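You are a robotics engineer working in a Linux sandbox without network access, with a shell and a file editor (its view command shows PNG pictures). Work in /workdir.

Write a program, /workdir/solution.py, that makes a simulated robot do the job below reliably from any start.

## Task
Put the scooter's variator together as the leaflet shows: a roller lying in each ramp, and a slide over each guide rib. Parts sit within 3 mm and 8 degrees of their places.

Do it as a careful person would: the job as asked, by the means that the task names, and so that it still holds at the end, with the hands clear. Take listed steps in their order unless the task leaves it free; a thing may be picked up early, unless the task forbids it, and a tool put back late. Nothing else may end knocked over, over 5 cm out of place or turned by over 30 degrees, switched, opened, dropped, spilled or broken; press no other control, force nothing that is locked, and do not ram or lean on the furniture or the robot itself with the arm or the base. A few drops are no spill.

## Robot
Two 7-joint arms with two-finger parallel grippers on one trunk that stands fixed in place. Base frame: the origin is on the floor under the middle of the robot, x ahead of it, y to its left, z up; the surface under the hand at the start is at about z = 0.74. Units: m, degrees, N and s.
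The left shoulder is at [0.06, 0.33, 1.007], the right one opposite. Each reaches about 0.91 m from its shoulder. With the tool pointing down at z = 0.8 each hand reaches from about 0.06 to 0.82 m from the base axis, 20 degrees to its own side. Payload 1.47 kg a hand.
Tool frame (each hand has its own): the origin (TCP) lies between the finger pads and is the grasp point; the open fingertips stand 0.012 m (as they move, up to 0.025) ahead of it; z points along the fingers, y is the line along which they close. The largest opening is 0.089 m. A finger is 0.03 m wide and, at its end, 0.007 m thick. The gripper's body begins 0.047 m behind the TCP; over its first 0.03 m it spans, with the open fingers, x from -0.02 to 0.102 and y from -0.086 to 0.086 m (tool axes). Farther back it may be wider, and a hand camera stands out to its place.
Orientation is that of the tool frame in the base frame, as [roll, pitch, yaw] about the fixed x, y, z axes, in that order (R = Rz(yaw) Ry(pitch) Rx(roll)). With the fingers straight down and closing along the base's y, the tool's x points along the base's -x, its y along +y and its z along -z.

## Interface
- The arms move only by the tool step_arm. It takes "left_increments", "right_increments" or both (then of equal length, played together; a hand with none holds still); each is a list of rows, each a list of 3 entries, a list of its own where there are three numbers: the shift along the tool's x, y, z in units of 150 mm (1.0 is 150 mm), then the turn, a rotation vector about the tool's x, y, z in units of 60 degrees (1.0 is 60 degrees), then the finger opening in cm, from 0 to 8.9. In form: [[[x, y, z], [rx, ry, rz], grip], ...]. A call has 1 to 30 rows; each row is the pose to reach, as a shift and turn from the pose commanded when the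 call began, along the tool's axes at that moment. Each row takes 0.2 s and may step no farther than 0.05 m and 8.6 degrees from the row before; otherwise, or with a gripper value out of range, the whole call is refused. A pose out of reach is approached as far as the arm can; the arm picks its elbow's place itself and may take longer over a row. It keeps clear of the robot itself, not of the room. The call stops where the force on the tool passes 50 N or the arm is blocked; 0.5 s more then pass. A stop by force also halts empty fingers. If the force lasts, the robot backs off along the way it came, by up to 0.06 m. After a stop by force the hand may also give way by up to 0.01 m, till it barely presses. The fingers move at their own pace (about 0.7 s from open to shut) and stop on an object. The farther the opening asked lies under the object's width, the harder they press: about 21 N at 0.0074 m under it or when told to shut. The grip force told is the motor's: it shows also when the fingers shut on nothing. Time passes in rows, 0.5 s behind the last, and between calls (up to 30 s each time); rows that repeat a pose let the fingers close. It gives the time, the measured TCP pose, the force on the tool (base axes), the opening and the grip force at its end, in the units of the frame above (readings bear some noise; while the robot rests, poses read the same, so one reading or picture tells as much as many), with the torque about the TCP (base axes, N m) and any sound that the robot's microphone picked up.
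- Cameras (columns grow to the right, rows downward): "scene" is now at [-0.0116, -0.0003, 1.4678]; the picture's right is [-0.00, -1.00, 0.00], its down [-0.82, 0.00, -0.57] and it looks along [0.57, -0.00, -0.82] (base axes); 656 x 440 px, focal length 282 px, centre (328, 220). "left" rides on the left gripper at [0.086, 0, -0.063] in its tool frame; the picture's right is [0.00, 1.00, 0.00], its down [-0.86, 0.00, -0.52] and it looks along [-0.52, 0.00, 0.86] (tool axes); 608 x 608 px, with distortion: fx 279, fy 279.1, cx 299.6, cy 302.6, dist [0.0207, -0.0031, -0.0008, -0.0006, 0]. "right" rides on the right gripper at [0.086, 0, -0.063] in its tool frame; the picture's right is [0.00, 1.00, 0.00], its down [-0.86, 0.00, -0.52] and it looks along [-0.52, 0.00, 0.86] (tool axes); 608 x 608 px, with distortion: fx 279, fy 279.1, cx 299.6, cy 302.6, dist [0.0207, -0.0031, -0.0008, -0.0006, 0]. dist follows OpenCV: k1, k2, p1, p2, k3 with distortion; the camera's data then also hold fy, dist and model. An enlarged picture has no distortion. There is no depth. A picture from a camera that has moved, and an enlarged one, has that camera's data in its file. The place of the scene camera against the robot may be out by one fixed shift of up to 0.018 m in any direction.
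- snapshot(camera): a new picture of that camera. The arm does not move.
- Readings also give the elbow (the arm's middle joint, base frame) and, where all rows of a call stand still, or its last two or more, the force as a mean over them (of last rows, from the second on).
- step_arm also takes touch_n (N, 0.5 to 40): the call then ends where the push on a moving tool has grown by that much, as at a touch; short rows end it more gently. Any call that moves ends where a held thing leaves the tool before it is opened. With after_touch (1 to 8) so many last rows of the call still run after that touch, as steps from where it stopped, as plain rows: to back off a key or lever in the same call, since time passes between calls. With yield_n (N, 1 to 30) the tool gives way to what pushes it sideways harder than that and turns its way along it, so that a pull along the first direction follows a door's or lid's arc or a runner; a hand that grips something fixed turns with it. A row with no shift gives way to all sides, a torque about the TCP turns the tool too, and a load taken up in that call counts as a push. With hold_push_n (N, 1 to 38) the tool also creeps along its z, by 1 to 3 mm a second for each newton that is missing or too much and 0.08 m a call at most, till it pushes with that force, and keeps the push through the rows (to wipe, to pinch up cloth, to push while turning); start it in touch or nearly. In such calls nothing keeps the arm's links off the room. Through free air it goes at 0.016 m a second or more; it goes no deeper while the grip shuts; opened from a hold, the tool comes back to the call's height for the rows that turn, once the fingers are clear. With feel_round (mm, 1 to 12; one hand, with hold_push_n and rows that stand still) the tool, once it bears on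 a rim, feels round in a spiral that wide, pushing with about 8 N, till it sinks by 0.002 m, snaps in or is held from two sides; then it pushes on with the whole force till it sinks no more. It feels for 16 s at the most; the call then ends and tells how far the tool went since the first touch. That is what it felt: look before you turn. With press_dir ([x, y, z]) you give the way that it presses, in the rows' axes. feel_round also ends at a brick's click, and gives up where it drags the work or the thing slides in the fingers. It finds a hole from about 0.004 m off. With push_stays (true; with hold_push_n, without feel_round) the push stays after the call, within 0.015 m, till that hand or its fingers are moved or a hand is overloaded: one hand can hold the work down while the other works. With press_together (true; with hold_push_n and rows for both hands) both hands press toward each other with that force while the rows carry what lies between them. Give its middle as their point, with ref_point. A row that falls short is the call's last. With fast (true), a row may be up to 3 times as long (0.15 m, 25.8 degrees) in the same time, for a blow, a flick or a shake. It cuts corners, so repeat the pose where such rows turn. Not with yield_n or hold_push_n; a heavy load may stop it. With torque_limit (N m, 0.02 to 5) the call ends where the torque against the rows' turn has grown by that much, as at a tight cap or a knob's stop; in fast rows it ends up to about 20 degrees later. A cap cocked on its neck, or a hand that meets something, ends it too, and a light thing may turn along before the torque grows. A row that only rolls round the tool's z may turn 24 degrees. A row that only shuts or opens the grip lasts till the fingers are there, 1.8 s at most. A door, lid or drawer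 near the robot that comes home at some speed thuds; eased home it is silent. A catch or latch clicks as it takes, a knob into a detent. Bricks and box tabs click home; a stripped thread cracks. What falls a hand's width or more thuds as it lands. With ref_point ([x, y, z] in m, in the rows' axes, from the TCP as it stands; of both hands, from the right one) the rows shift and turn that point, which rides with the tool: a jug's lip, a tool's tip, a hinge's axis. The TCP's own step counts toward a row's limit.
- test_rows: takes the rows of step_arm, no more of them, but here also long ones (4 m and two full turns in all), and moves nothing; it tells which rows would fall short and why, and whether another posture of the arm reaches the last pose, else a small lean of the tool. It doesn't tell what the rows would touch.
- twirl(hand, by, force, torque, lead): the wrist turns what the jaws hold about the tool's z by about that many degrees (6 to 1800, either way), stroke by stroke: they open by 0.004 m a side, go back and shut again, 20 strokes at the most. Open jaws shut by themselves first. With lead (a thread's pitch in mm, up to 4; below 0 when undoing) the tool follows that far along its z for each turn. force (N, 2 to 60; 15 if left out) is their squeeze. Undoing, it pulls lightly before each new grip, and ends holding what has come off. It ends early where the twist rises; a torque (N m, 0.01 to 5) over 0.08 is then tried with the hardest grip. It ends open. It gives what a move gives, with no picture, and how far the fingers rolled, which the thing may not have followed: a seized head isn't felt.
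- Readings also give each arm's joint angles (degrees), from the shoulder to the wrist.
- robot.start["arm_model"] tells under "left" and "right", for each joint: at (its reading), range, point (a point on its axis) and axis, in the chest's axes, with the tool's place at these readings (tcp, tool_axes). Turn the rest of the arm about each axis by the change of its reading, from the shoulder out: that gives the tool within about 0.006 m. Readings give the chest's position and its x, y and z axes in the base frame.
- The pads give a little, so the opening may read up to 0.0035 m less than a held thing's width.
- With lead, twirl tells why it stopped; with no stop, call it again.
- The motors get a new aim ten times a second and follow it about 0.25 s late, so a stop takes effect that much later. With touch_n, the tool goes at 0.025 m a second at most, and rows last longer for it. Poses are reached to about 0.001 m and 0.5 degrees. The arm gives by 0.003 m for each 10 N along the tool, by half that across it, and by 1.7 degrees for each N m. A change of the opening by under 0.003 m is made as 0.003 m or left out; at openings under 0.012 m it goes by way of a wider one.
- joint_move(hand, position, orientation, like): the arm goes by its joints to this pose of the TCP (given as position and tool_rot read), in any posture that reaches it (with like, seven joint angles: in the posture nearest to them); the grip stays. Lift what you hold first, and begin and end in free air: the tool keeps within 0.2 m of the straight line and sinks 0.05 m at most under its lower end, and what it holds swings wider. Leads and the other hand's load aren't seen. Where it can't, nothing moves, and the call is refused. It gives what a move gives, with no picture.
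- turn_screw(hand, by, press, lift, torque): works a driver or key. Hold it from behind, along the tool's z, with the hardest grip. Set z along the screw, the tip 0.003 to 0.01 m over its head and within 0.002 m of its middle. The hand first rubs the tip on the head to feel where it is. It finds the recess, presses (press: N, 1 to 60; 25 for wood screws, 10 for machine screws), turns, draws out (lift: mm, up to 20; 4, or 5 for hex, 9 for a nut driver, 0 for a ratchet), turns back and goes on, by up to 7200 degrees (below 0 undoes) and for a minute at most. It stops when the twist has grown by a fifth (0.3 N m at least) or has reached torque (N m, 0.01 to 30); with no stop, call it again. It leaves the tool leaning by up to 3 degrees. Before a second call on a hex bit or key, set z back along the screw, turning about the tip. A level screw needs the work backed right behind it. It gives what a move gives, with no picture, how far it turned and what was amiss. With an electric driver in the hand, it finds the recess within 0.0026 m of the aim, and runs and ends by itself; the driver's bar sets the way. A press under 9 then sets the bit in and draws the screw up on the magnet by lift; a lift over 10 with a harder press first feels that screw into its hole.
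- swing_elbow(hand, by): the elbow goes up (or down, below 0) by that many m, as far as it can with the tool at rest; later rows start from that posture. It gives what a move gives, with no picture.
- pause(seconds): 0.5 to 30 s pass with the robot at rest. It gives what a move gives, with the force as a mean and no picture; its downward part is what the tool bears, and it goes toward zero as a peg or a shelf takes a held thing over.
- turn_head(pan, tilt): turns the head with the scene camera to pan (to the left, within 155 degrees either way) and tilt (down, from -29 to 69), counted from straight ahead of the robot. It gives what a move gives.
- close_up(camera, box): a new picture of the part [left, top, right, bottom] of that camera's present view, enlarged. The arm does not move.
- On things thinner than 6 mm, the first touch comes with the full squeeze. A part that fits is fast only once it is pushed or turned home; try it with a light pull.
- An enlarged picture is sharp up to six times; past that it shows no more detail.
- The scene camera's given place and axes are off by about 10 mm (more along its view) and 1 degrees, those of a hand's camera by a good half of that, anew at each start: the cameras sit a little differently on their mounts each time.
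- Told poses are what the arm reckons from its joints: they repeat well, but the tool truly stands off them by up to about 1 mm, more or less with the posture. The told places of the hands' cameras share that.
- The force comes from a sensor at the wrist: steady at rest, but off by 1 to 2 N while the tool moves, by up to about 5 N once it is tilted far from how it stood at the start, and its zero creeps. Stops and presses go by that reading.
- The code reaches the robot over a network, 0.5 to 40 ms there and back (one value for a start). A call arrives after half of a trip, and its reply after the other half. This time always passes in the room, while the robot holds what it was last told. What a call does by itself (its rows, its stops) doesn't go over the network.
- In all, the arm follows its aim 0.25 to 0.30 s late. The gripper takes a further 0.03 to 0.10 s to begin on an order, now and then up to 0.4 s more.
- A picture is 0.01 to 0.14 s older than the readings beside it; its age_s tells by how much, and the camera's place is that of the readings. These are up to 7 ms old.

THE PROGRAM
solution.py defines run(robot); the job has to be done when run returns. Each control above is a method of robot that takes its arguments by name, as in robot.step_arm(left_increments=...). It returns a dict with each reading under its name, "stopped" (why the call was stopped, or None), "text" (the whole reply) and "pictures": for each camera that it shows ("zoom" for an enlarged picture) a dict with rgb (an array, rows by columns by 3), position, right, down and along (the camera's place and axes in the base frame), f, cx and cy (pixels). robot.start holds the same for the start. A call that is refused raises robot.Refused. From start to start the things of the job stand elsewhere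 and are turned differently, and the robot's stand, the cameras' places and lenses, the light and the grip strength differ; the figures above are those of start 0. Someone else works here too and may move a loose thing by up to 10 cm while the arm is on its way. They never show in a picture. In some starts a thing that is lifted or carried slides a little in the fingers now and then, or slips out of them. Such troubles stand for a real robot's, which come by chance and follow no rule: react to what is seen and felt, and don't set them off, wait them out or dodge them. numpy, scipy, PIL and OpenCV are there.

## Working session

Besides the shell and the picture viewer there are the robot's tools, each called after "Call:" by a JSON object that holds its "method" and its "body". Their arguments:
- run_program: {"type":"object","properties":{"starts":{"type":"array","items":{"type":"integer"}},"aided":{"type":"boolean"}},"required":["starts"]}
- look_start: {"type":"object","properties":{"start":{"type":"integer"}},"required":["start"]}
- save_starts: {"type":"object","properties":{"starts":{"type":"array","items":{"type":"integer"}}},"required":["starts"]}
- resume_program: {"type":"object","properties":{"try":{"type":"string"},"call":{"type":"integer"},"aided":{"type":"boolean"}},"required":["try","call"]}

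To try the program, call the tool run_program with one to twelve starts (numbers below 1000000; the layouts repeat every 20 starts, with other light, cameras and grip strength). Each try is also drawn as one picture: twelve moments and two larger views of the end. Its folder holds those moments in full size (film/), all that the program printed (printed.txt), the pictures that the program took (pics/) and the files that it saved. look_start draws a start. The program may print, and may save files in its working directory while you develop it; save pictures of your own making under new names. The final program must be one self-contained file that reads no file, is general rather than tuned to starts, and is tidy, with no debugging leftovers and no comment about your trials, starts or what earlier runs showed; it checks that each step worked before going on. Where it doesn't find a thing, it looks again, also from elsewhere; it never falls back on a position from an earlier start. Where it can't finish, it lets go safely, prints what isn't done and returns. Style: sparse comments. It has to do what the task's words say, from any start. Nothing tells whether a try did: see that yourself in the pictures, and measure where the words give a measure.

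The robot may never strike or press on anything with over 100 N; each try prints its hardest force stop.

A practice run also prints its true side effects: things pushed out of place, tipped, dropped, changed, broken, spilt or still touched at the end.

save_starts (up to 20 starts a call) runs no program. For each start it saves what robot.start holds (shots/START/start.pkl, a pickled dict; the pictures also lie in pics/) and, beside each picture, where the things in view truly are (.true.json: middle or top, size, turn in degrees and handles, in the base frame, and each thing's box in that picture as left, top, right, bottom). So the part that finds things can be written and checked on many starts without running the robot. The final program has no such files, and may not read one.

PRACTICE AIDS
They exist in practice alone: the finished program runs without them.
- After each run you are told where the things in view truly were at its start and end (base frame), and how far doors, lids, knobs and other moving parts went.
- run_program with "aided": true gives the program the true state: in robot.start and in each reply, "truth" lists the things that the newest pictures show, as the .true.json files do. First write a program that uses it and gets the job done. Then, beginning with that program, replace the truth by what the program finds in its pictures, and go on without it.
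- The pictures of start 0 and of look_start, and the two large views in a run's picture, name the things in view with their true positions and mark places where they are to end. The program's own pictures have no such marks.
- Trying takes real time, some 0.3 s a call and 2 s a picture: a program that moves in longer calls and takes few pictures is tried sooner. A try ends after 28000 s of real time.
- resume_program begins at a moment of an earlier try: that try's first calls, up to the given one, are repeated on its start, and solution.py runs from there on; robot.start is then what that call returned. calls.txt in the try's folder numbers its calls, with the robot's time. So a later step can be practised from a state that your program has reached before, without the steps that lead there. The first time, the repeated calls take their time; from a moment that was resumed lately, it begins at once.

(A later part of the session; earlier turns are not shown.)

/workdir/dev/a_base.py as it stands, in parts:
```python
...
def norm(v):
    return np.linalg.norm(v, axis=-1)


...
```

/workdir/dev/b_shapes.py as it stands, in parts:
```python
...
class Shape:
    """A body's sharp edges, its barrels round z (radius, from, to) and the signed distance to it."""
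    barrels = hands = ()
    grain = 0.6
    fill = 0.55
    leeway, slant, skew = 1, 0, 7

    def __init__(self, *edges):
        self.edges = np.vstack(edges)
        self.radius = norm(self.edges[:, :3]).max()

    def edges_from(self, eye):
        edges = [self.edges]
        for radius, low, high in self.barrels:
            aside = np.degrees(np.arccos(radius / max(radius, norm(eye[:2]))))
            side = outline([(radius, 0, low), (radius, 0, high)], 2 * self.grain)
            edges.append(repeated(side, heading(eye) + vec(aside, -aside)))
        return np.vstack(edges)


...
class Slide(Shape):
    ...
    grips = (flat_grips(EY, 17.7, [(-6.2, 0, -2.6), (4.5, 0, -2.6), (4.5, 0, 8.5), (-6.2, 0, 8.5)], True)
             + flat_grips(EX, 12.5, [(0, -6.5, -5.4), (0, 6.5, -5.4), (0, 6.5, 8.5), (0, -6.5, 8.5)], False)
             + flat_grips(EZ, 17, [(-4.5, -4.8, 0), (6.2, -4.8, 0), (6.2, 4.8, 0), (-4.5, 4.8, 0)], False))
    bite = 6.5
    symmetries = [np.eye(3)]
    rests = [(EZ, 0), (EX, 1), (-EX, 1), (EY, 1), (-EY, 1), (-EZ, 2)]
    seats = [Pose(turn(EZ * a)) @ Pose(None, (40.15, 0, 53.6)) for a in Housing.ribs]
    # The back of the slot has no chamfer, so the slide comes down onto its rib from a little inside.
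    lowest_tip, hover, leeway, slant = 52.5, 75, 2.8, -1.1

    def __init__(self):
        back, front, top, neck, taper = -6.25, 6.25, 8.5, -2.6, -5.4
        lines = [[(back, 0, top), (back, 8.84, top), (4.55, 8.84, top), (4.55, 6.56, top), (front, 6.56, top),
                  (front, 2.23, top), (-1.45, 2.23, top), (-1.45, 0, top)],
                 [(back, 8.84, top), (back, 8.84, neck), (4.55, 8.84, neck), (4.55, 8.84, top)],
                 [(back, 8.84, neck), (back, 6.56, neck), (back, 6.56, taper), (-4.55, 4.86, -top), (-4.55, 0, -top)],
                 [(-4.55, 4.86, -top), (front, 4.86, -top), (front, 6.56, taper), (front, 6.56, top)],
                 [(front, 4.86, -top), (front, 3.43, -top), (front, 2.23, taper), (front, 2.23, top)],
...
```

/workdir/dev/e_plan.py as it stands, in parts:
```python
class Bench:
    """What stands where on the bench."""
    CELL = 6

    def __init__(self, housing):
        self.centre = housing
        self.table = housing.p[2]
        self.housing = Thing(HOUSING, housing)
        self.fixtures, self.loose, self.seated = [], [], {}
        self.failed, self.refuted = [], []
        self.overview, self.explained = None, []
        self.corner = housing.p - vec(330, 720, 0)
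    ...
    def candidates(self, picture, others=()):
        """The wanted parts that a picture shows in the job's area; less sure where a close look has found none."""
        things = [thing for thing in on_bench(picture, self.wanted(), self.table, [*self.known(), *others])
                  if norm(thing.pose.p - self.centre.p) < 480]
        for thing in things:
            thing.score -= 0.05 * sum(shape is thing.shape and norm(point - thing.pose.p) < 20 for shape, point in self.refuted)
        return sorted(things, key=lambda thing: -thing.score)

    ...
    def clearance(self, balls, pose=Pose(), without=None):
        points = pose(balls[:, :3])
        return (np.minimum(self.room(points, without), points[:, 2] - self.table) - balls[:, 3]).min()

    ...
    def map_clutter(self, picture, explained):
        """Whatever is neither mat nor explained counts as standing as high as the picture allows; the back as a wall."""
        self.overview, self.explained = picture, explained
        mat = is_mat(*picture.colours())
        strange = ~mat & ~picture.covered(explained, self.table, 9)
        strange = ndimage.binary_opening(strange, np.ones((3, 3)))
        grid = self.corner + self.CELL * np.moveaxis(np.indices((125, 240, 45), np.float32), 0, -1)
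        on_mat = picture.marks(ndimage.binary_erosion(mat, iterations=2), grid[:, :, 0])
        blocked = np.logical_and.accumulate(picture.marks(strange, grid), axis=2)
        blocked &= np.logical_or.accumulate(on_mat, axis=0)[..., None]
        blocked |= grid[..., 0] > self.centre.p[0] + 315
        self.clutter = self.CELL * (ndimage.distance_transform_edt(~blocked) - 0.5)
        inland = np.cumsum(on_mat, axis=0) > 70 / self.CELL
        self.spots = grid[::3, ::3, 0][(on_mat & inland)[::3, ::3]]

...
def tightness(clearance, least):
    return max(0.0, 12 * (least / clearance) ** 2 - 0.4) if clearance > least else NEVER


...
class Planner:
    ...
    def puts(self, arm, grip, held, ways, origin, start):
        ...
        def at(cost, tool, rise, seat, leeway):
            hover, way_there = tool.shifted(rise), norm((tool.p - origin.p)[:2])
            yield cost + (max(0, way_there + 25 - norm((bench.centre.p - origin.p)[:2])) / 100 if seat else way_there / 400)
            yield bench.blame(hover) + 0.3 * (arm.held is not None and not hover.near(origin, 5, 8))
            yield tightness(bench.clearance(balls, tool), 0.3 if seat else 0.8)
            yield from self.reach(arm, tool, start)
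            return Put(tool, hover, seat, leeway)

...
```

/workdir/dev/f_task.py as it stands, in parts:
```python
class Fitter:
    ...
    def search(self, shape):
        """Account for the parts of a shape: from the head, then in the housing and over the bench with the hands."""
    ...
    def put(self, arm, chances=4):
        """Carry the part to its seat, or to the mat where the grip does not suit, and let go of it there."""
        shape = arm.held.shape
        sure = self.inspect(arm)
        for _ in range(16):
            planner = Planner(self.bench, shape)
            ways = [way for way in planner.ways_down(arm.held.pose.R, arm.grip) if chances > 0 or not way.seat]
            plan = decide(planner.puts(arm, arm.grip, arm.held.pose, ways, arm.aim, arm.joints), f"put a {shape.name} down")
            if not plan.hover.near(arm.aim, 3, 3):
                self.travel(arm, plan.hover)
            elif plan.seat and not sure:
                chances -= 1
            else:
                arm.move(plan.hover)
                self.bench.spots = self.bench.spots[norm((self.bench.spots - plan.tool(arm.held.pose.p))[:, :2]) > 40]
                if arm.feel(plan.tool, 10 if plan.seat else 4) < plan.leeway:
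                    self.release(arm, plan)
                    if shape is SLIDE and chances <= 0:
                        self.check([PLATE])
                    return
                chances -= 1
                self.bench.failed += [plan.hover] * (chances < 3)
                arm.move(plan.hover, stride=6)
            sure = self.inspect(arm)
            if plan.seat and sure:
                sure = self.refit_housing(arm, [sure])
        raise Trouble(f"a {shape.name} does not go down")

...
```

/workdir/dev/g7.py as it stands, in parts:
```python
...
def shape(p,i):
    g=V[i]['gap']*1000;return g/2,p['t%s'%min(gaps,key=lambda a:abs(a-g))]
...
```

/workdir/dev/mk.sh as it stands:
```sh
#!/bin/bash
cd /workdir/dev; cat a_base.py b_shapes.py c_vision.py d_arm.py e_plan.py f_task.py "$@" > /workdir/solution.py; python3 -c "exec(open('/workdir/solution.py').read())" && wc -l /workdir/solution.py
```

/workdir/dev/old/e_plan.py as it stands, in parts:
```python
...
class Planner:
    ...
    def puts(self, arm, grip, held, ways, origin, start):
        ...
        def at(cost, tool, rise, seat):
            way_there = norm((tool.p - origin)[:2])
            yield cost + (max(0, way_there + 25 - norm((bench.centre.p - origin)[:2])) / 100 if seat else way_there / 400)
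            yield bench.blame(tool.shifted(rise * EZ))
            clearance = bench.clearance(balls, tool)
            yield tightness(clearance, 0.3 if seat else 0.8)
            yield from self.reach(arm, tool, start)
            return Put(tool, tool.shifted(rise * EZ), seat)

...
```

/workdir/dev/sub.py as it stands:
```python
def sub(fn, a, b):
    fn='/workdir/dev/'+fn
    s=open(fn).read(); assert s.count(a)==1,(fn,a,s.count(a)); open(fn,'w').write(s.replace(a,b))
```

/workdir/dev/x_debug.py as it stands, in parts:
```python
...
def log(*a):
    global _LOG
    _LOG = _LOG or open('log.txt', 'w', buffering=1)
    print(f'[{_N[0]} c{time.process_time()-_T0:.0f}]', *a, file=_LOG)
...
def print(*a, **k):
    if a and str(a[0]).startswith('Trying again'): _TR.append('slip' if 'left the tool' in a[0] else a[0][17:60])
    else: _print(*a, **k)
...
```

```bash
cd /workdir/dev; cat d_arm.py
```

```text
class Chain:
    """One arm's joints, for telling beforehand where it reaches and in which posture."""

    def __init__(self, model, chest):
        self.at = np.array(model["at"])
        self.range = np.array(model["range"])
        self.range[3] = 24, 176
        self.points = chest(1000 * np.array(model["point"]))
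        self.axes = unit(np.array(model["axis"]) @ chest.R.T)
        self.tool = chest @ Pose(np.array(model["tool_axes"]).T, 1000 * np.array(model["tcp"]))
        self.shoulder = self.points[0]
        self.rest = vec(0, 15, 0, 110, 0, 55, 0)
        self.rest_heading = heading(self.forward(self.rest)[0].p - self.shoulder)

    def forward(self, q):
        move, points, axes = Pose(), [], []
        for point, axis, change in zip(self.points, self.axes, q - self.at):
            points.append(move(point))
            axes.append(move.R @ axis)
            R = turn(axis * change)
            move = move @ Pose(R, point - R @ point)
        return move @ self.tool, np.array(points), np.array(axes)

    def solve(self, pose):
        """The joint angles for a pose with the elbow up."""
        q = self.rest.copy()
        q[0] = wrap(heading(pose.p - self.shoulder) - self.rest_heading) * np.sign(self.axes[0, 2])
        used = [0, 1, 3, 4, 5]
        for _ in range(25):
            tool, points, axes = self.forward(q)
            along = tool.R[:, 2]
            error = np.r_[(pose.p - tool.p) / 300, pose.R[:, 2] - along]
            if norm(error) < 2e-3:
                q[6] = turn_of(pose.R @ tool.R.T) @ axes[6]
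                return q
            jacobian = np.c_[np.cross(axes, tool.p - points) / 300, np.cross(axes, along)][used]
            step = np.degrees(np.linalg.solve(jacobian @ jacobian.T + 1e-3 * np.eye(5), jacobian @ error))
            q[used] += step * min(1, 25 / abs(step).max())
        return None

    def follow(self, q, poses):
        """The joint angles that the arm drifts through when it is led along poses."""
        postures = []
        for pose in poses:
            for _ in range(2):
                tool, points, axes = self.forward(q)
                error = np.r_[(pose.p - tool.p) / 300, np.radians(turn_of(pose.R @ tool.R.T))]
                jacobian = np.c_[np.cross(axes, tool.p - points) / 300, axes]
                q = q + np.degrees(jacobian @ np.linalg.solve(jacobian.T @ jacobian + 1e-4 * np.eye(6), error))
            postures.append(q)
        return np.array(postures)

    def spare(self, q):
        """How far joint angles stay from their limits and from the wrist's dead point."""
        dead = np.hypot(q[..., 5], 0.5 * (abs(q[..., 4]) - 90)) - 8
        return min((q - self.range[:, 0]).min(), (self.range[:, 1] - q).min(), dead.min())

    def posture(self, pose):
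        q = self.solve(pose)
        return q if q is not None and self.spare(q) > 8 else None

    def balls(self, q):
        _, points, axes = self.forward(q)
        forearm = np.linspace(points[4], points[3], 6)
        return np.c_[np.r_[forearm + 35 * axes[5], forearm - 35 * axes[5]], np.full(12, 62)]


@lru_cache
def hand_balls(opening):
    """The hand as points with radii, in the tool's axes."""
    half, tip = opening / 2, fingertip(opening)
    rim = [(-15, 0, -41), (-15, 0, -2.2), (-12.8, 0, 0), (12.8, 0, 0), (15, 0, -2.2), (15, 0, -41)]
    rim = np.r_[rim, outline(rim, 3)[:, :3], outline([(0, 0, -2), (0, 0, -41)], 4)[:, :3]]
    bracket = [(-8.2, 0, -41), (-8.2, 0, -8.5), (8.2, 0, -8.5), (8.2, 0, -41)]
    bracket = np.r_[bracket, outline(bracket, 3)[:, :3]]
    finger = np.r_[rim - EZ, rim + 3.5 * EY, rim + 7 * EY, bracket + 11 * EY, bracket + 14 * EY] + [0, half, tip]
    side = np.r_[np.c_[finger, np.zeros(len(finger))],
                 [(0, half + 14, tip - 50, 17), (0, half + 28, tip - 61, 18), (0, min(half + 41, 74), -50, 18),
                  (0, 30, -72, 30), (0, 22, -105, 41), (0, 15, -140, 48)]]
    return np.r_[side, side * [1, -1, 1, 1], [(0, 0, -70, 27), (0, 0, -175, 52), (0, 0, -215, 58), (0, 0, -250, 64),
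                                              (97, 0, -82, 30), (60, 0, -100, 26)]]


class Camera:
    def __init__(self, robot, name):
        self.robot, self.name = robot, name
        self.correction, self.white = Pose(), vec(190, 175, 155)
        self.full = self.picture(robot.start, name)

    def picture(self, reply, key):
        return Picture(reply["pictures"][key], self.correction, self.white)

    def snapshot(self):
        self.full = self.picture(self.robot.snapshot(camera=self.name), self.name)
        return self.full

    def enlarge(self, pixels):
        size = self.full.size
        low, high = np.clip([pixels.min(0), pixels.max(0)], 0, size)
        span = size * np.clip(((high - low) / size).max(), 1 / 6, 0.9)
        corner = np.clip((low + high - span) / 2, 0, size - span)
        box = [round(v) for v in np.r_[corner, corner + span]]
        return self.picture(self.robot.close_up(camera=self.name, box=box), "zoom")

    def look(self, point, radius):
        return self.enlarge(self.full.project(point + radius * np.r_[np.eye(3), -np.eye(3)] @ self.full.eye.R.T))

    def mosaic(self, points):
        """One sharp picture of a wide area, joined from enlarged ones."""
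        pixels = np.clip(self.full.project(points), 0, self.full.size)
        low, span = pixels.min(0), np.ptp(pixels, axis=0)
        cell = span / (3, 2)
        tiles = [self.enlarge(low + [at * cell - 2, (at + 1) * cell + 2]) for at in np.array(list(np.ndindex(3, 2)))]
        zoom = tiles[0].f / self.full.f
        size, centre = (span * zoom).astype(int), (self.full.centre - low) * zoom
        rgb = np.zeros((size[1], size[0], 3), np.float32)
        for tile in tiles:
            ratio = tiles[0].f / tile.f
            cv2.warpAffine(tile.rgb, np.c_[ratio * np.eye(2), centre - ratio * tile.centre], tuple(size), rgb,
                           borderMode=cv2.BORDER_TRANSPARENT)
        whole = tiles[0]
        whole.rgb, whole.size, whole.centre = rgb, size, centre
        return whole


class Arm:
    """pose is where the tool was last seen to be, aim where it was last sent."""

    def __init__(self, robot, name, side):
        self.robot, self.name, self.side = robot, name, side
        start = robot.start
        chest = Pose(np.array(start["chest axes"]).T, 1000 * np.array(start["chest position"]))
        self.chain = Chain(start["arm_model"][name], chest)
        self.parking = Pose(hand_axes(90 * side), self.chain.shoulder + vec(230, 230 * side, 55))
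        self.read(start)
        self.aim, self.sightings, self.opening = self.pose, 0, 89
        self.camera = Camera(robot, name)
        self.told_mount = self.pose.inverse() @ self.camera.full.told
        self.set_mount(MOUNT)
        self.held = self.grip = None

    def set_mount(self, mount):
        self.mount = mount
        self.camera.correction = self.told_mount.inverse() @ mount

    def read(self, reply):
        R = Rotation.from_euler("xyz", reply[self.name + "_tool_rot"], degrees=True).as_matrix()
        self.pose = Pose(R, 1000 * np.array(reply[self.name + "_position"]))
        self.joints = np.array(reply[self.name + "_joint angles"])
        self.gap = 1000 * reply[self.name + "_finger_gap"]
        return reply["stopped"]

    def look(self, point, radius):
        self.camera.full.eye = self.pose @ self.mount
        picture = self.camera.look(point, radius)
        self.pose = picture.told @ self.told_mount.inverse()
        self.sightings += 1
        self.aim = self.aim.toward(self.pose, max(0.12, 1 / (1 + self.sightings)))
        return picture

    def holds(self):
        return self.gap > self.grip.width - 4.5

    def fingers(self):
        return Thing(Fingers(max(self.gap, self.grip.width if self.held else 0)), self.pose)

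    def play(self, poses, **options):
        """Run through poses and come to rest; gives the reason of a stop."""
        poses = poses + poses[-1:]
        while poses:
            rows = []
            for pose in poses[:30]:
                step = self.aim.inverse() @ pose
                rotvec = turn_of(step.R)
                if norm(rotvec) > 170:
                    break
                rows.append([(step.p / 150).tolist(), (rotvec / 60).tolist(), float(self.opening) / 10])
            stopped = self.read(self.robot.step_arm(**{self.name + "_increments": rows}, **options))
            self.aim, poses = poses[len(rows) - 1], poses[len(rows):]
            if stopped or not (poses or self.pose.near(self.aim, 2, 1.5)):
                self.aim, self.sightings = self.pose, 0
            if stopped:
                return stopped
        return None

    def line(self, start, end, stride):
        """Poses along a straight line; the roll goes the way round that the wrist's range allows."""
        lean = swing(start.R[:, 2], end.R[:, 2])
        roll = turn_of((turn(lean) @ start.R).T @ end.R)[2]
        first, last = self.chain.solve(start), self.chain.solve(end)
        if first is not None and last is not None:
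            if start is self.aim:
                first = self.joints + wrap(first - self.joints)
            wrist = (last[6] - first[6]) * np.sign(self.chain.axes[6] @ self.chain.tool.R[:, 2])
            roll = wrist + wrap(roll - wrist)
        count = int(max(1, np.ceil(norm(end.p - start.p) / stride), np.ceil(np.hypot(norm(lean), roll) / 8.2)))
        return [Pose(turn(lean * t) @ start.R @ turn(EZ * roll * t), start.p + t * (end.p - start.p))
                for t in np.arange(1, count + 1) / count]

    def path(self, route, stride):
        return [pose for start, end in zip([self.aim] + route, route) for pose in self.line(start, end, stride) + [end]]

    def move(self, *route, stride=30):
        for rest, tolerance in ((route, 2), (route[-1:], 4)):
            if stopped := self.play(self.path(list(rest), stride)):
                raise Trouble(f"the {self.name} arm was stopped: {stopped}")
            if self.pose.near(route[-1], tolerance, 0.75 * tolerance):
                return
        raise Trouble(f"the {self.name} hand fell short")

    def feel(self, pose, force):
        """Go slowly till the pose is reached or something is touched; gives the distance that is left."""
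        self.play(self.path([pose], 3), touch_n=force)
        return norm(self.aim.p - pose.p)

    def rub(self, pose, force):
        self.play(self.path([pose], 2.5), hold_push_n=force)
        self.aim, self.sightings = self.pose, 0

    def set_opening(self, opening):
        self.opening = opening
        self.play([self.aim] * 3)

    def jump(self, pose, posture):
        """Go by the joints; tells whether the robot was willing."""
        angles = Rotation.from_matrix(pose.R).as_euler("xyz", degrees=True)
        try:
            stopped = self.read(self.robot.joint_move(hand=self.name, position=(pose.p / 1000).tolist(),
                                                      orientation=angles.tolist(), like=posture.tolist()))
        except self.robot.Refused:
            return False
        self.aim, self.sightings = self.pose, 0
        if stopped:
            raise Trouble(f"the {self.name} arm was stopped: {stopped}")
        return True

    def calibrate(self):
        """Find where the hand's camera truly sits from the look of the fingers."""
        views = []
        for opening, radius in ((18, 40), (70, 78)):
            self.set_opening(opening)
            self.play([self.aim] * 2)
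            picture = self.look(self.pose(10 * EZ), radius)
            picture.eye = MOUNT
            views.append((picture, Fingers(self.gap)))
        guesses = [match(*views[0], depth * EZ, [np.eye(3)], 16)[0] for depth in range(-21, 22, 3)]
        guesses = [match(*views[0], guess.pose.p, [np.eye(3)], 3)[0] for guess in guesses]
        fits = []
        for guess in sorted(guesses, key=lambda thing: -thing.score)[:4]:
            pose, _ = refine(views[:1], guess.pose, 1.5, (9, 9, 9, 0.05, 0.05, 0.05))
            fits.append(refine(views, pose, 1, (5, 5, 5, 1, 1, 1)))
        pose, score = max(fits, key=lambda fit: fit[1])
        if score > 0.55:
            self.set_mount(pose.inverse() @ MOUNT)
        self.opening = 89
        return score > 0.55
```

```bash
cd /workdir; python3 - <<'E'
import glob,re,collections
R=collections.defaultdict(list)
for f in sorted(glob.glob('runs/0[12]*/log.txt')):
    last=None
    for l in open(f):
        m=re.search(r'plan put a (\w+).* down .*tilt(\S+) roll(\S+) seatTrue clr(\S+)',l)
        if m: last=m
        elif 'plan put' in l: last=None
        m=re.search(r'feel left(\S+)',l)
        if m and last:
            R[last[1],round(float(last[2])/7.5)*7.5,min(4,int(float(last[4])))].append(float(m[1])); last=None
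for k,v in sorted(R.items()): print(k,len(v),sum(x>2 for x in v))
E
grep "set_opening 9" runs/025_start39/log.txt | head -3
```

```text
('ramp', -15.0, 4) 2 0
('ramp', 0.0, 4) 53 0
('ramp', 15.0, 4) 1 0
('roller', -15.0, 0) 1 0
('roller', -15.0, 1) 119 3
('roller', -15.0, 2) 44 2
('roller', -7.5, 1) 18 1
('roller', -7.5, 2) 6 0
('roller', 0.0, 0) 1 0
('roller', 0.0, 1) 33 8
('roller', 0.0, 2) 9 0
('roller', 7.5, 0) 1 0
('roller', 7.5, 1) 2 0
('roller', 15.0, 0) 6 1
('roller', 15.0, 1) 111 1
('roller', 15.0, 2) 68 2
('sleeve', -30.0, 3) 6 4
('sleeve', 0.0, 2) 55 3
('sleeve', 0.0, 3) 5 0
('sleeve', 60.0, 2) 5 2
('slide', -30.0, 1) 12 12
('slide', -15.0, 2) 1 0
('slide', -15.0, 3) 3 0
('slide', 0.0, 2) 12 4
('slide', 0.0, 3) 116 32
('slide', 0.0, 4) 63 5
('slide', 15.0, 1) 4 3
('slide', 15.0, 3) 2 0
('slide', 37.5, 4) 2 1
[211 c88] set_opening 9.7 gap17.5 F[-0.2, 0.2, -0.2] sq22.4
[256 c94] set_opening 9.7 gap17.5 F[-0.3, 0.0, -0.3] sq22.5
[274 c97] set_opening 9.7 gap17.5 F[-0.3, 0.1, 0.0] sq19.9
```

```bash
cd /workdir; python3 - <<'E'
import glob,re,collections
R=collections.defaultdict(list)
for f in sorted(glob.glob('runs/0[12]*/log.txt')):
    last=None
    for l in open(f):
        m=re.search(r'plan put a (\w+).* down .*tilt(\S+) roll(\S+) seatTrue clr(\S+)',l)
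        if m: last=m
        elif 'plan put' in l: last=None
        m=re.search(r'feel left(\S+)',l)
        if m and last:
            if last[1]=='slide': R[f.split('/')[1]].append(float(m[1]))
            last=None
for k,v in sorted(R.items()):
    if max(v)>2: print(k,v)
print(len(R))
E
```

```text
010_start0 [0.0, 0.0, 15.0, 15.5, 0.0]
013_start12 [0.0, 14.9, 0.0, 0.0]
013_start3 [0.0, 0.0, 14.8, 14.9, 0.0]
014_start6 [0.0, 0.0, 2.9]
015_start5 [4.7, 0.0, 0.0, 0.0]
015_start6 [0.0, 4.7, 2.7, 0.0, 2.6, 0.0]
025_start26 [0.0, 0.0, 2.6]
025_start39 [3.4, 3.7, 3.4, 3.6, 0.0, 0.0, 0.0]
026_start25 [0.0, 14.7, 0.0, 0.0]
026_start31 [0.0, 0.0, 3.2, 3.4, 3.3, 3.4, 0.0, 0.0]
026_start49 [4.7, 4.5, 4.1, 4.5, 4.9, 4.4, 4.4, 4.4, 4.9, 4.6, 4.1, 4.3, 4.6, 4.5, 4.8, 4.3, 4.9, 4.4, 4.6, 4.3, 4.6, 4.9, 4.4, 4.7, 4.3, 4.4, 4.9, 5.0, 0.0, 0.0, 0.0]
029_start27 [4.7, 4.7, 4.9, 5.0, 0.0, 0.0, 0.0]
029_start39 [2.1, 0.0, 3.2, 3.3, 3.7, 3.1, 0.0, 0.0]
52
```

```bash
cd /workdir/dev; python3 - <<'E'
from sub import sub
sub('b_shapes.py',"    leeway, slant, skew = 1, 0, 7\n","    leeway, slant, skew, berth = 1, 0, 7, 0\n")
sub('b_shapes.py',"    lowest_tip, hover, leeway, slant = 52.5, 75, 2.8, -1.1\n","    lowest_tip, hover, leeway, slant, berth = 52.5, 75, 2.8, -1.1, 1.5\n")
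sub('e_plan.py',"            yield tightness(bench.clearance(balls, tool), 0.3 if seat else 0.8)\n",
"            clearance = bench.clearance(balls, tool)\n            yield tightness(clearance - shape.berth, 0.3) if seat else tightness(clearance, 0.8)\n")
sub('e_plan.py',"        inland = np.cumsum(on_mat, axis=0) > 70 / self.CELL\n",
"        inland = (np.cumsum(on_mat, axis=0) > 70 / self.CELL) & (norm(grid[:, :, 0] - self.centre.p) < self.AREA - 50)\n")
sub('e_plan.py',"    CELL = 6\n","    CELL, AREA = 6, 480\n")
sub('e_plan.py',"self.centre.p) < 480]","self.centre.p) < self.AREA]")
sub('f_task.py',"""            elif plan.seat and not sure:
                chances -= 1
""","""            elif plan.seat and not sure:
                chances -= 1
                self.bench.failed.append(plan.hover)
""")
E
./mk.sh x_debug.py; cat ../odd.py
```

```text
1870 /workdir/solution.py
import sys,re,glob
# print unusual log lines
for d in sorted(sum((glob.glob(f'/workdir/runs/{a}*') for a in sys.argv[1:]),[])):
    print('==',d.split('/')[-1]); n=0; last=''
    for l in open(d+'/log.txt'):
        l=re.sub(' +',' ',l.rstrip()); show=False
        if 'plan take' in l or 'plan put' in l: last=' '.join(l.split()[3:6])
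        if re.search('FAULT|TROUBLE|REFUSED|SOUND|LOOSE|NO PLAN|Traceback|scan_h',l): show=True
        if 'STOP' in l and 'as much as was asked' not in l: show=True
        m=re.search(r'(feel|set_opening).*F\[(.*?)\]',l)
        if m and (sum(float(v)**2 for v in m[2].split(','))>16 or 'feel' in l and 'left0.0' not in l): show=True; l=l.split(' q[')[0]+' '+last
        m=re.search(r'plan (take.*|get there) cost([\d.]+)',l)
        if m and float(m[2])>13: show=True
        m=re.search(r'(inspect|close_i|refit_h|confirm|examine).* s(0\.\d\d) (c\d\.\d)? ?d \[(.*?)\]( \[(.*?)\])?',l)
        if m and (float(m[2])<.66 or (m[3] and float(m[3][1:])<.7 and m[1] in 'confirm examine') or sum(float(v)**2 for v in m[4].split())>(25 if m[1]=='examine' else 7) or m[6] and m[1]!='confirm' and sum(float(v)**2 for v in m[6].split())>12): show=True
        if show:
            n+=1
            if n<=25: print(l[:150])
```

Call:
{"method": "run_program", "body": {"starts": [39,51,47,59,46,55,58,43]}}

```text
start 39: the program ran to its end; ended at 536 s after 285 calls; force stops 0; side effects: none; picture: runs/030_start39/film.png
truly, at the start (base frame, m): green roller middle [0.49, 0.257, 0.749], turned -180.0 degrees; green roller middle [0.484, 0.173, 0.758], turned -26.0 degrees; green roller middle [0.447, 0.315, 0.749], turned -52.0 degrees; green roller middle [0.312, 0.039, 0.749], turned -121.0 degrees; green roller middle [0.379, 0.272, 0.749], turned -43.0 degrees; green roller middle [0.28, -0.116, 0.749], turned -112.0 degrees; steel sleeve middle [0.399, -0.354, 0.759], turned -66.0 degrees; ramp plate middle [0.366, -0.05, 0.747], turned 67.0 degrees; white slide middle [0.394, -0.126, 0.746], turned -176.0 degrees; white slide middle [0.572, -0.016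, 0.748], turned -140.0 degrees; white slide middle [0.396, -0.247, 0.757], turned 171.0 degrees; slide board middle [0.454, -0.227, 0.748], turned -86.0 degrees; roller board middle [0.447, 0.148, 0.746], turned -91.0 degrees; orange plug middle [0.479, -0.418, 0.746], turned -90.0 degrees; leaflet middle [0.712, -0.021, 0.873], turned -89.0 degrees; orange lead middle [0.369, -0.442, 0.742]
truly, at the end (base frame, m): green roller middle [0.512, -0.034, 0.779], turned 180.0 degrees; green roller middle [0.5, -0.057, 0.779], turned -60.0 degrees; green roller middle [0.5, -0.013, 0.779], turned -121.0 degrees; green roller middle [0.461, -0.035, 0.779], turned -180.0 degrees; green roller middle [0.474, -0.013, 0.779], turned -60.0 degrees; green roller middle [0.474, -0.057, 0.779], turned -119.0 degrees; ramp plate middle [0.487, -0.035, 0.795], turned 30.0 degrees; white slide middle [0.453, -0.015, 0.794], turned 150.0 degrees; white slide middle [0.522, -0.015, 0.794], turned 30.0 degrees; white slide middle [0.487, -0.075, 0.794], turned -90.0 degrees; dust cover middle [0.487, 0.705, 0.867], turned -90.0 degrees; perished brown damper middle [0.367, 0.505, 0.753], turned -20.0 degrees; yellow lead middle [0.369, -0.558, 0.742]; sprocket carrier middle [0.487, 0.705, 0.836], turned -90.0 degrees; orange lead middle [0.369, -0.442, 0.742]; yellow plug middle [0.479, -0.582, 0.746], turned -90.0 degrees
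calls 285 cpu 84 seated 11 {}

start 51: the program ran to its end; ended at 482 s after 261 calls; force stops 0; side effects: none; picture: runs/030_start51/film.png
truly, at the start (base frame, m): green roller middle [0.671, 0.151, 0.749], turned 92.0 degrees; green roller middle [0.567, 0.373, 0.749], turned -43.0 degrees; green roller middle [0.47, 0.091, 0.749], turned 71.0 degrees; green roller middle [0.457, 0.024, 0.749], turned 83.0 degrees; green roller middle [0.435, 0.086, 0.749], turned 95.0 degrees; green roller middle [0.377, -0.077, 0.749], turned 5.0 degrees; steel sleeve middle [0.475, -0.079, 0.759], turned 122.0 degrees; ramp plate middle [0.573, -0.196, 0.763], turned -11.0 degrees; white slide middle [0.389, -0.277, 0.748], turned 157.0 degrees; white slide middle [0.527, -0.278, 0.757], turned -20.0 degrees; white slide middle [0.385, -0.159, 0.748], turned -171.0 degrees; roller board middle [0.537, 0.215, 0.746], turned -90.0 degrees; slide board middle [0.55, -0.204, 0.748], turned -92.0 degrees; orange lead middle [0.469, -0.392, 0.742]; orange plug middle [0.579, -0.368, 0.746], turned -90.0 degrees; orange plug middle [0.579, -0.416, 0.746], turned -90.0 degrees
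truly, at the end (base frame, m): green roller middle [0.574, -0.007, 0.779], turned 60.0 degrees; green roller middle [0.612, 0.016, 0.779], turned 0.0 degrees; green roller middle [0.6, 0.038, 0.779], turned 60.0 degrees; green roller middle [0.6, -0.007, 0.779], turned -62.0 degrees; green roller middle [0.574, 0.038, 0.779], turned 119.0 degrees; green roller middle [0.562, 0.015, 0.779], turned 1.0 degrees; steel sleeve middle [0.587, 0.015, 0.769], turned 130.0 degrees; ramp plate middle [0.587, 0.015, 0.795], turned 30.0 degrees; white slide middle [0.552, 0.035, 0.794], turned 150.0 degrees; white slide middle [0.622, 0.035, 0.794], turned 30.0 degrees; white slide middle [0.587, -0.025, 0.794], turned -90.0 degrees; perished brown damper middle [0.467, 0.555, 0.753], turned -20.0 degrees; yellow lead middle [0.469, -0.508, 0.742]; orange lead middle [0.469, -0.392, 0.742]; dust cover middle [0.587, 0.755, 0.867], turned -90.0 degrees; sprocket carrier middle [0.587, 0.755, 0.836], turned -90.0 degrees
calls 261 cpu 84 seated 11 {'the fingers missed a roller.': 1}

start 47: the program ran to its end; ended at 512 s after 276 calls; force stops 0; side effects: none; picture: runs/030_start47/film.png
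truly, at the start (base frame, m): green roller middle [0.388, 0.028, 0.749], turned 114.0 degrees; green roller middle [0.426, 0.086, 0.749], turned -8.0 degrees; green roller middle [0.626, 0.219, 0.749], turned -55.0 degrees; green roller middle [0.459, 0.229, 0.758], turned 16.0 degrees; green roller middle [0.622, -0.001, 0.749], turned -89.0 degrees; green roller middle [0.513, 0.089, 0.757], turned -93.0 degrees; steel sleeve middle [0.33, -0.013, 0.759], turned -176.0 degrees; ramp plate middle [0.548, -0.165, 0.761], turned -120.0 degrees; white slide middle [0.429, -0.042, 0.748], turned 37.0 degrees; white slide middle [0.462, -0.137, 0.757], turned 1.0 degrees; white slide middle [0.346, 0.044, 0.748], turned 67.0 degrees; slide board middle [0.503, -0.212, 0.748], turned -91.0 degrees; roller board middle [0.498, 0.235, 0.746], turned -90.0 degrees; orange plug middle [0.529, -0.368, 0.746], turned -90.0 degrees; orange lead middle [0.419, -0.392, 0.742]; leaflet middle [0.769, 0.049, 0.873], turned -93.0 degrees
truly, at the end (base frame, m): green roller middle [0.524, 0.037, 0.779], turned 122.0 degrees; green roller middle [0.512, 0.015, 0.779], turned -1.0 degrees; green roller middle [0.55, -0.008, 0.779], turned -60.0 degrees; green roller middle [0.55, 0.037, 0.779], turned 60.0 degrees; green roller middle [0.563, 0.015, 0.779], turned -179.0 degrees; green roller middle [0.524, -0.008, 0.779], turned -119.0 degrees; steel sleeve middle [0.537, 0.015, 0.769], turned 167.0 degrees; ramp plate middle [0.537, 0.015, 0.795], turned -90.0 degrees; white slide middle [0.503, 0.035, 0.794], turned 150.0 degrees; white slide middle [0.537, -0.025, 0.794], turned -90.0 degrees; white slide middle [0.572, 0.035, 0.794], turned 30.0 degrees; perished brown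 damper middle [0.417, 0.555, 0.753], turned -20.0 degrees; yellow lead middle [0.419, -0.508, 0.742]; dust cover middle [0.537, 0.755, 0.867], turned -90.0 degrees; orange lead middle [0.419, -0.392, 0.742]; sprocket carrier middle [0.537, 0.755, 0.836], turned -90.0 degrees
calls 276 cpu 96 seated 11 {'a roller is no longer where it was.': 1}

start 59: the program ran to its end; ended at 548 s after 291 calls; force stops 0; side effects: none; picture: runs/030_start59/film.png
truly, at the start (base frame, m): green roller middle [0.49, 0.257, 0.749], turned -180.0 degrees; green roller middle [0.484, 0.173, 0.758], turned -26.0 degrees; green roller middle [0.447, 0.315, 0.749], turned -52.0 degrees; green roller middle [0.312, 0.039, 0.749], turned -121.0 degrees; green roller middle [0.379, 0.272, 0.749], turned -43.0 degrees; green roller middle [0.28, -0.116, 0.749], turned -112.0 degrees; steel sleeve middle [0.399, -0.354, 0.759], turned -66.0 degrees; ramp plate middle [0.366, -0.05, 0.747], turned 67.0 degrees; white slide middle [0.394, -0.126, 0.746], turned -176.0 degrees; white slide middle [0.572, -0.016, 0.748], turned -140.0 degrees; white slide middle [0.396, -0.247, 0.757], turned 171.0 degrees; roller board middle [0.447, 0.148, 0.746], turned -91.0 degrees; slide board middle [0.454, -0.227, 0.748], turned -86.0 degrees; orange plug middle [0.479, -0.418, 0.746], turned -90.0 degrees; orange lead middle [0.369, -0.442, 0.742]; yellow scrap tray middle [0.527, 0.455, 0.757], turned -90.0 degrees
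truly, at the end (base frame, m): green roller middle [0.5, -0.057, 0.779], turned 121.0 degrees; green roller middle [0.513, -0.035, 0.779], turned 0.0 degrees; green roller middle [0.499, -0.013, 0.779], turned -120.0 degrees; green roller middle [0.461, -0.035, 0.779], turned -180.0 degrees; green roller middle [0.474, -0.012, 0.779], turned -59.0 degrees; green roller middle [0.475, -0.057, 0.779], turned -121.0 degrees; ramp plate middle [0.487, -0.035, 0.795], turned 30.0 degrees; white slide middle [0.522, -0.015, 0.794], turned 30.0 degrees; white slide middle [0.452, -0.015, 0.794], turned 150.0 degrees; white slide middle [0.487, -0.075, 0.794], turned -90.0 degrees; dust cover middle [0.487, 0.705, 0.867], turned -90.0 degrees; perished brown damper middle [0.367, 0.505, 0.753], turned -20.0 degrees; yellow lead middle [0.369, -0.558, 0.742]; sprocket carrier middle [0.487, 0.705, 0.836], turned -90.0 degrees; orange lead middle [0.369, -0.442, 0.742]; yellow plug middle [0.479, -0.582, 0.746], turned -90.0 degrees
calls 291 cpu 97 seated 11 {'a roller is no longer where it was.': 1}

start 46: the program ran to its end; ended at 746 s after 390 calls; force stops 0; side effects: none; picture: runs/030_start46/film.png
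truly, at the start (base frame, m): green roller middle [0.762, 0.294, 0.749], turned 74.0 degrees; green roller middle [0.498, 0.254, 0.758], turned 100.0 degrees; green roller middle [0.487, 0.036, 0.749], turned 11.0 degrees; green roller middle [0.506, -0.025, 0.749], turned -102.0 degrees; green roller middle [0.698, 0.303, 0.749], turned 139.0 degrees; green roller middle [0.604, 0.007, 0.757], turned -76.0 degrees; steel sleeve middle [0.459, -0.19, 0.752], turned -87.0 degrees; ramp plate middle [0.694, -0.013, 0.759], turned -17.0 degrees; white slide middle [0.56, -0.3, 0.748], turned -95.0 degrees; white slide middle [0.57, 0.059, 0.756], turned 120.0 degrees; white slide middle [0.529, 0.02, 0.748], turned -145.0 degrees; roller board middle [0.554, 0.279, 0.746], turned -78.0 degrees; slide board middle [0.607, -0.147, 0.748], turned -86.0 degrees; orange lead middle [0.519, -0.342, 0.742]
truly, at the end (base frame, m): green roller middle [0.662, 0.065, 0.779], turned 2.0 degrees; green roller middle [0.611, 0.065, 0.779], turned -180.0 degrees; green roller middle [0.624, 0.088, 0.779], turned 120.0 degrees; green roller middle [0.624, 0.043, 0.779], turned -120.0 degrees; green roller middle [0.65, 0.043, 0.779], turned 120.0 degrees; green roller middle [0.65, 0.088, 0.779], turned 59.0 degrees; steel sleeve middle [0.637, 0.065, 0.769], turned 59.0 degrees; ramp plate middle [0.637, 0.065, 0.795], turned 30.0 degrees; white slide middle [0.671, 0.085, 0.794], turned 30.0 degrees; white slide middle [0.602, 0.085, 0.794], turned 150.0 degrees; white slide middle [0.637, 0.025, 0.794], turned -91.0 degrees; perished brown damper middle [0.517, 0.605, 0.753], turned -20.0 degrees; yellow lead middle [0.519, -0.458, 0.742]; orange lead middle [0.519, -0.342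, 0.742]
calls 390 cpu 165 seated 11 {'a sleeve is no longer where it was.': 1, 'slip': 2, 'the fingers missed a roller.': 1}

start 55: the program ran to its end; ended at 737 s after 357 calls; force stops 0; side effects: none; picture: runs/030_start55/film.png
truly, at the start (base frame, m): green roller middle [0.557, 0.16, 0.749], turned 86.0 degrees; green roller middle [0.419, 0.097, 0.758], turned -108.0 degrees; green roller middle [0.486, -0.143, 0.749], turned -122.0 degrees; green roller middle [0.411, 0.078, 0.747], turned -168.0 degrees; green roller middle [0.291, 0.161, 0.749], turned 86.0 degrees; green roller middle [0.298, 0.018, 0.749], turned 49.0 degrees; steel sleeve middle [0.358, -0.102, 0.759], turned 20.0 degrees; ramp plate middle [0.424, -0.336, 0.753], turned -65.0 degrees; white slide middle [0.576, -0.003, 0.746], turned -76.0 degrees; white slide middle [0.356, -0.051, 0.748], turned -112.0 degrees; white slide middle [0.272, -0.168, 0.748], turned 176.0 degrees; roller board middle [0.437, 0.165, 0.746], turned -90.0 degrees; slide board middle [0.437, -0.235, 0.748], turned -90.0 degrees; leaflet middle [0.709, -0.007, 0.873], turned -85.0 degrees; orange plug middle [0.479, -0.418, 0.746], turned -90.0 degrees; yellow scrap tray middle [0.527, 0.455, 0.757], turned -90.0 degrees
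truly, at the end (base frame, m): green roller middle [0.474, -0.057, 0.779], turned 60.0 degrees; green roller middle [0.5, -0.057, 0.779], turned -62.0 degrees; green roller middle [0.512, -0.035, 0.779], turned -180.0 degrees; green roller middle [0.5, -0.013, 0.779], turned -121.0 degrees; green roller middle [0.474, -0.013, 0.779], turned 122.0 degrees; green roller middle [0.461, -0.035, 0.779], turned -2.0 degrees; steel sleeve middle [0.487, -0.035, 0.769], turned 20.0 degrees; ramp plate middle [0.487, -0.035, 0.795], turned 30.0 degrees; white slide middle [0.522, -0.015, 0.794], turned 30.0 degrees; white slide middle [0.453, -0.015, 0.794], turned 150.0 degrees; white slide middle [0.487, -0.075, 0.794], turned -90.0 degrees; dust cover middle [0.487, 0.705, 0.867], turned -90.0 degrees; perished brown damper middle [0.367, 0.505, 0.753], turned -20.0 degrees; yellow lead middle [0.369, -0.558, 0.742]; sprocket carrier middle [0.487, 0.705, 0.836], turned -90.0 degrees; orange lead middle [0.369, -0.442, 0.742]
calls 357 cpu 171 seated 11 {'the right hand fell short.': 1}

start 58: the program ran to its end; ended at 617 s after 318 calls; force stops 0; side effects: none; picture: runs/030_start58/film.png
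truly, at the start (base frame, m): green roller middle [0.704, 0.096, 0.749], turned -18.0 degrees; green roller middle [0.536, -0.09, 0.749], turned 171.0 degrees; green roller middle [0.502, 0.164, 0.758], turned 19.0 degrees; green roller middle [0.581, 0.308, 0.747], turned -37.0 degrees; green roller middle [0.419, 0.137, 0.749], turned 76.0 degrees; green roller middle [0.824, 0.193, 0.749], turned -120.0 degrees; steel sleeve middle [0.62, -0.15, 0.756], turned 156.0 degrees; ramp plate middle [0.623, -0.316, 0.758], turned -15.0 degrees; white slide middle [0.666, 0.049, 0.756], turned 39.0 degrees; white slide middle [0.472, -0.058, 0.748], turned -60.0 degrees; white slide middle [0.448, -0.361, 0.748], turned 148.0 degrees; roller board middle [0.574, 0.204, 0.746], turned -111.0 degrees; slide board middle [0.581, -0.247, 0.748], turned -90.0 degrees; orange lead middle [0.519, -0.442, 0.742]
truly, at the end (base frame, m): green roller middle [0.663, -0.034, 0.779], turned 1.0 degrees; green roller middle [0.65, -0.012, 0.779], turned -121.0 degrees; green roller middle [0.611, -0.035, 0.779], turned 0.0 degrees; green roller middle [0.624, -0.012, 0.779], turned 120.0 degrees; green roller middle [0.624, -0.057, 0.779], turned -122.0 degrees; green roller middle [0.65, -0.058, 0.779], turned 120.0 degrees; steel sleeve middle [0.637, -0.034, 0.769], turned -142.0 degrees; ramp plate middle [0.637, -0.035, 0.795], turned 30.0 degrees; white slide middle [0.672, -0.015, 0.794], turned 30.0 degrees; white slide middle [0.637, -0.074, 0.794], turned -90.0 degrees; white slide middle [0.602, -0.015, 0.794], turned 150.0 degrees; perished brown damper middle [0.517, 0.505, 0.753], turned -20.0 degrees; yellow lead middle [0.519, -0.558, 0.742]; orange lead middle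 [0.519, -0.442, 0.742]; dust cover middle [0.637, 0.705, 0.867], turned -90.0 degrees; sprocket carrier middle [0.637, 0.705, 0.836], turned -90.0 degrees
calls 318 cpu 112 seated 11 {'slip': 2}

start 43: the program ran to its end; ended at 538 s after 282 calls; force stops 0; side effects: none; picture: runs/030_start43/film.png
truly, at the start (base frame, m): green roller middle [0.343, 0.005, 0.749], turned 124.0 degrees; green roller middle [0.5, -0.015, 0.757], turned 131.0 degrees; green roller middle [0.414, -0.011, 0.749], turned -158.0 degrees; green roller middle [0.326, 0.15, 0.749], turned -155.0 degrees; green roller middle [0.604, 0.136, 0.747], turned -69.0 degrees; green roller middle [0.654, -0.283, 0.749], turned -123.0 degrees; steel sleeve middle [0.564, 0.012, 0.759], turned -57.0 degrees; ramp plate middle [0.465, -0.408, 0.752], turned 34.0 degrees; white slide middle [0.339, -0.067, 0.748], turned -6.0 degrees; white slide middle [0.331, -0.106, 0.748], turned 44.0 degrees; white slide middle [0.433, -0.063, 0.748], turned 157.0 degrees; roller board middle [0.492, 0.141, 0.746], turned -90.0 degrees; slide board middle [0.487, -0.285, 0.748], turned -90.0 degrees; perished brown damper middle [0.417, 0.455, 0.753], turned -20.0 degrees; yellow scrap tray middle [0.577, 0.405, 0.757], turned -90.0 degrees; leaflet middle [0.745, 0.003, 0.873], turned -91.0 degrees
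truly, at the end (base frame, m): green roller middle [0.524, -0.063, 0.779], turned 120.0 degrees; green roller middle [0.562, -0.085, 0.779], turned -179.0 degrees; green roller middle [0.55, -0.063, 0.779], turned -120.0 degrees; green roller middle [0.512, -0.085, 0.779], turned 179.0 degrees; green roller middle [0.524, -0.107, 0.779], turned -121.0 degrees; green roller middle [0.55, -0.107, 0.779], turned -60.0 degrees; steel sleeve middle [0.537, -0.085, 0.769], turned -62.0 degrees; ramp plate middle [0.537, -0.085, 0.795], turned 29.0 degrees; white slide middle [0.537, -0.124, 0.794], turned -91.0 degrees; white slide middle [0.502, -0.064, 0.794], turned 150.0 degrees; white slide middle [0.572, -0.065, 0.794], turned 30.0 degrees; dust cover middle [0.537, 0.655, 0.867], turned -90.0 degrees; sprocket carrier middle [0.537, 0.655, 0.836], turned -90.0 degrees; yellow lead middle [0.419, -0.608, 0.742]; perished brown damper middle [0.417, 0.455, 0.753], turned -20.0 degrees; orange lead middle [0.419, -0.492, 0.742]
calls 282 cpu 98 seated 11 {}
```

```bash
cd /workdir; python3 odd.py 030
```

```text
== 030_start39
[167 c60] confirm s0.59 c1.0 d [-0.1 -0.1 -0. ] [-0. -0. -0.7]
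[188 c66] plan take a slide cost29.6 1.4s right [ 394.4 -125.8 767.7] yaw-169 tilt0 roll-0 w17 open25.0 clr3.0
[215 c69] inspect s0.61 c1.0 d [-0.4 -1.6 -1.8] [1.1 0. 0. ]
[224 c72] plan take a slide cost21.3 1.0s right [293.4 -3.1 769.2] yaw-60 tilt-30 roll-0 w17.7 open29.7 clr2.4
== 030_start43
[129 c63] plan take a roller cost30.9 5.4s left [607.5 136.9 770.1] yaw-186 tilt15 roll0 w18 open30.0 clr3.9
[147 c77] plan take a roller cost25.1 12.9s left [395.8 -4.3 769.1] yaw-230 tilt-15 roll0 w18 open30.0 clr2.9
== 030_start46
[41 c41] close_i s0.75 c1.0 d [-5.4 1.5 0.4] [ 0. -0. -0.9]
[41 c41] TROUBLE a sleeve is no longer where it was
[53 c63] plan take a sleeve cost13.2 0.7s left [ 431.8 -192.6 765.4] yaw-176 tilt60 roll-0 w24 open36.0 clr2.7
[58 c63] close_i s0.60 c1.0 d [-3. -0.9 0.3] [ 0. -0. -0.8]
[63 c63] inspect s0.84 c1.0 d [-0.3 -0.1 3. ] [ 0. -0.5 -0. ]
[83 c66] STOP stopped in row 8 (left hand): the held thing left the tool; the commanded pose is now the measured one
[83 c66] SOUND thud
[83 c66] TROUBLE the left arm was stopped: stopped in row 8 (left hand): the held thing left the tool; the commanded pose is now the measured one [ 20
[106 c80] TROUBLE the fingers missed a roller
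[171 c112] plan take a roller cost35.2 10.6s left [600.1 -7.8 784.4] yaw-256 tilt-0 roll-12 w14 open19.0 clr1.1
[178 c112] inspect s0.58 c1.0 d [-0.1 2.2 -2.3] [-0. 0. -0.]
[183 c113] inspect s0.65 c1.0 d [ 0.8 0.3 -0.6] [ 0. -0. -0.]
[200 c115] STOP stopped in row 4 (left hand): the held thing left the tool; the commanded pose is now the measured one
[200 c115] TROUBLE the left arm was stopped: stopped in row 4 (left hand): the held thing left the tool; the commanded pose is now the measured one [ 
[249 c135] plan take a roller cost19.3 2.1s left [760.8 292.1 766.7] yaw-17 tilt0 roll0 w18 open30.0 clr3.3
[290 c143] examine Plate [693.8 -14.9 754.8] up[0.07, -0.1, 0.99] yaw103 s0.88 c1.0 d [-3.6 -1. 3.7]
[297 c146] plan get there cost37.2 2.0s 3 z838 None
[327 c154] plan take a slide cost16.7 2.0s left [558.7 52.6 782.3] yaw-150 tilt-0 roll0 w12.5 open20.5 clr2.7
== 030_start47
[93 c57] plan take a roller cost20.0 5.7s right [504.6 95.2 776.9] yaw-2 tilt0 roll-15 w18 open23.0 clr2.5
[169 c67] close_i s0.00 c0.0 d [0. 0. 0.] [-48.9 -94.3 -94.3]
[169 c67] TROUBLE a roller is no longer where it was
[266 c91] inspect s0.45 c1.0 d [-0.2 -0.2 0.7] [ 1.2 -2.1 -0. ]
[266 c92] inspect s0.85 c1.0 d [ 0.1 0. -3. ] [-0.1 0.1 0. ]
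== 030_start51
[72 c41] confirm s0.54 c1.0 d [ 0.2 -0.2 0.1] [ 1.6 -0.1 -2.5]
[81 c43] TROUBLE the fingers missed a roller
[183 c69] confirm s0.63 c1.0 d [ 0.1 -0.2 0. ] [1.1 0. 0.2]
[220 c75] confirm s0.64 c1.0 d [ 0.1 -0.1 0.1] [ 0.1 0.2 -0.4]
== 030_start55
[114 c62] plan take a roller cost26.0 7.2s right [409.5 64.5 768.3] yaw79 tilt-15 roll0 w18 open26.0 clr1.9
[135 c64] TROUBLE the right hand fell short [ 99.9 -115.3 -41.8 174.2 -64.7 109.2 -175. ] [ 251.4 -208.1 920.2] yaw80 tilt-14 roll-17
[135 c66] plan get there cost33.2 2.1s 4 z988 [ -45. -30. 0. 129. 0. 81. -135.]
[234 c95] confirm s0.57 c1.0 d [ 0.4 -0.1 0.5] [ 0.1 -0.4 -1. ]
[236 c96] refit_h s0.58 d [ 0.5 0.3 -0.7] [ 0. -0. -0.]
[237 c96] confirm s0.56 c1.0 d [0.3 0.1 0.3] [-0.2 -0.4 0.1]
[237 c98] note Plate r0.32 a12.9 z52.14 zaxis30.0/0.0 yaw5.0 LOOSE
[239 c99] refit_h s0.59 d [ 0.4 0.4 -0.6] [ 0. -0. -0.]
[240 c99] confirm s0.56 c1.0 d [0.3 0.1 0.2] [-0.3 -0.4 0.5]
[240 c101] note Plate r0.31 a22.4 z53.23 zaxis28.3/0.0 yaw5.1 LOOSE
[240 c149] plan take a ramp plate cost14.5 48.6s right [487.6 -35.1 820.5] yaw-10 tilt0 roll0 w28 open40.0 clr4.9
[298 c159] plan take a slide cost30.5 1.3s right [585.1 -5.1 768.5] yaw-7 tilt-0 roll0 w17 open29.0 clr4.7
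[319 c163] plan take a slide cost24.1 1.0s right [301.8 14.6 770.1] yaw-90 tilt-30 roll0 w17.7 open29.7 clr3.3
== 030_start58
[65 c44] STOP stopped in row 13 (left hand): the held thing left the tool; the commanded pose is now the measured one
[65 c44] TROUBLE the left arm was stopped: stopped in row 13 (left hand): the held thing left the tool; the commanded pose is now the measured one [ 2
[95 c64] plan take a roller cost25.4 5.4s left [592.6 308.1 769.8] yaw-184 tilt-15 roll0 w18 open30.0 clr3.1
[113 c65] examine Roller [696.6 309.8 747.5] up[0.0, 1.0, -0.0] yaw90 s0.92 c1.0 d [-5.5 1.8 -2.3]
[163 c73] inspect s0.65 c1.0 d [ 0.2 -0.6 -0.4] [-0.1 -0.1 -0. ]
[174 c76] plan take a roller cost20.5 1.6s left [824. 193.8 769.5] yaw-31 tilt-15 roll0 w18 open30.0 clr2.8
[182 c76] STOP stopped in row 14 (left hand): the held thing left the tool; the commanded pose is now the measured one
[182 c76] TROUBLE the left arm was stopped: stopped in row 14 (left hand): the held thing left the tool; the commanded pose is now the measured one [ 
== 030_start59
[50 c42] feel left22.8 err[ 0.4 0.3 22.8] F[-0.1, 0.1, -1.0] put a sleeve
[95 c49] close_i s0.01 c0.0 d [-0.4 0.6 -0. ] [-0. 0. -0.1]
[95 c49] TROUBLE a roller is no longer where it was
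[179 c74] confirm s0.63 c1.0 d [-0.2 -0.1 -0. ] [-0.5 -0.9 1.4]
[206 c80] plan take a slide cost25.6 1.6s right [ 390.7 -107.7 768.8] yaw-79 tilt-30 roll0 w17.7 open22.7 clr1.6
```

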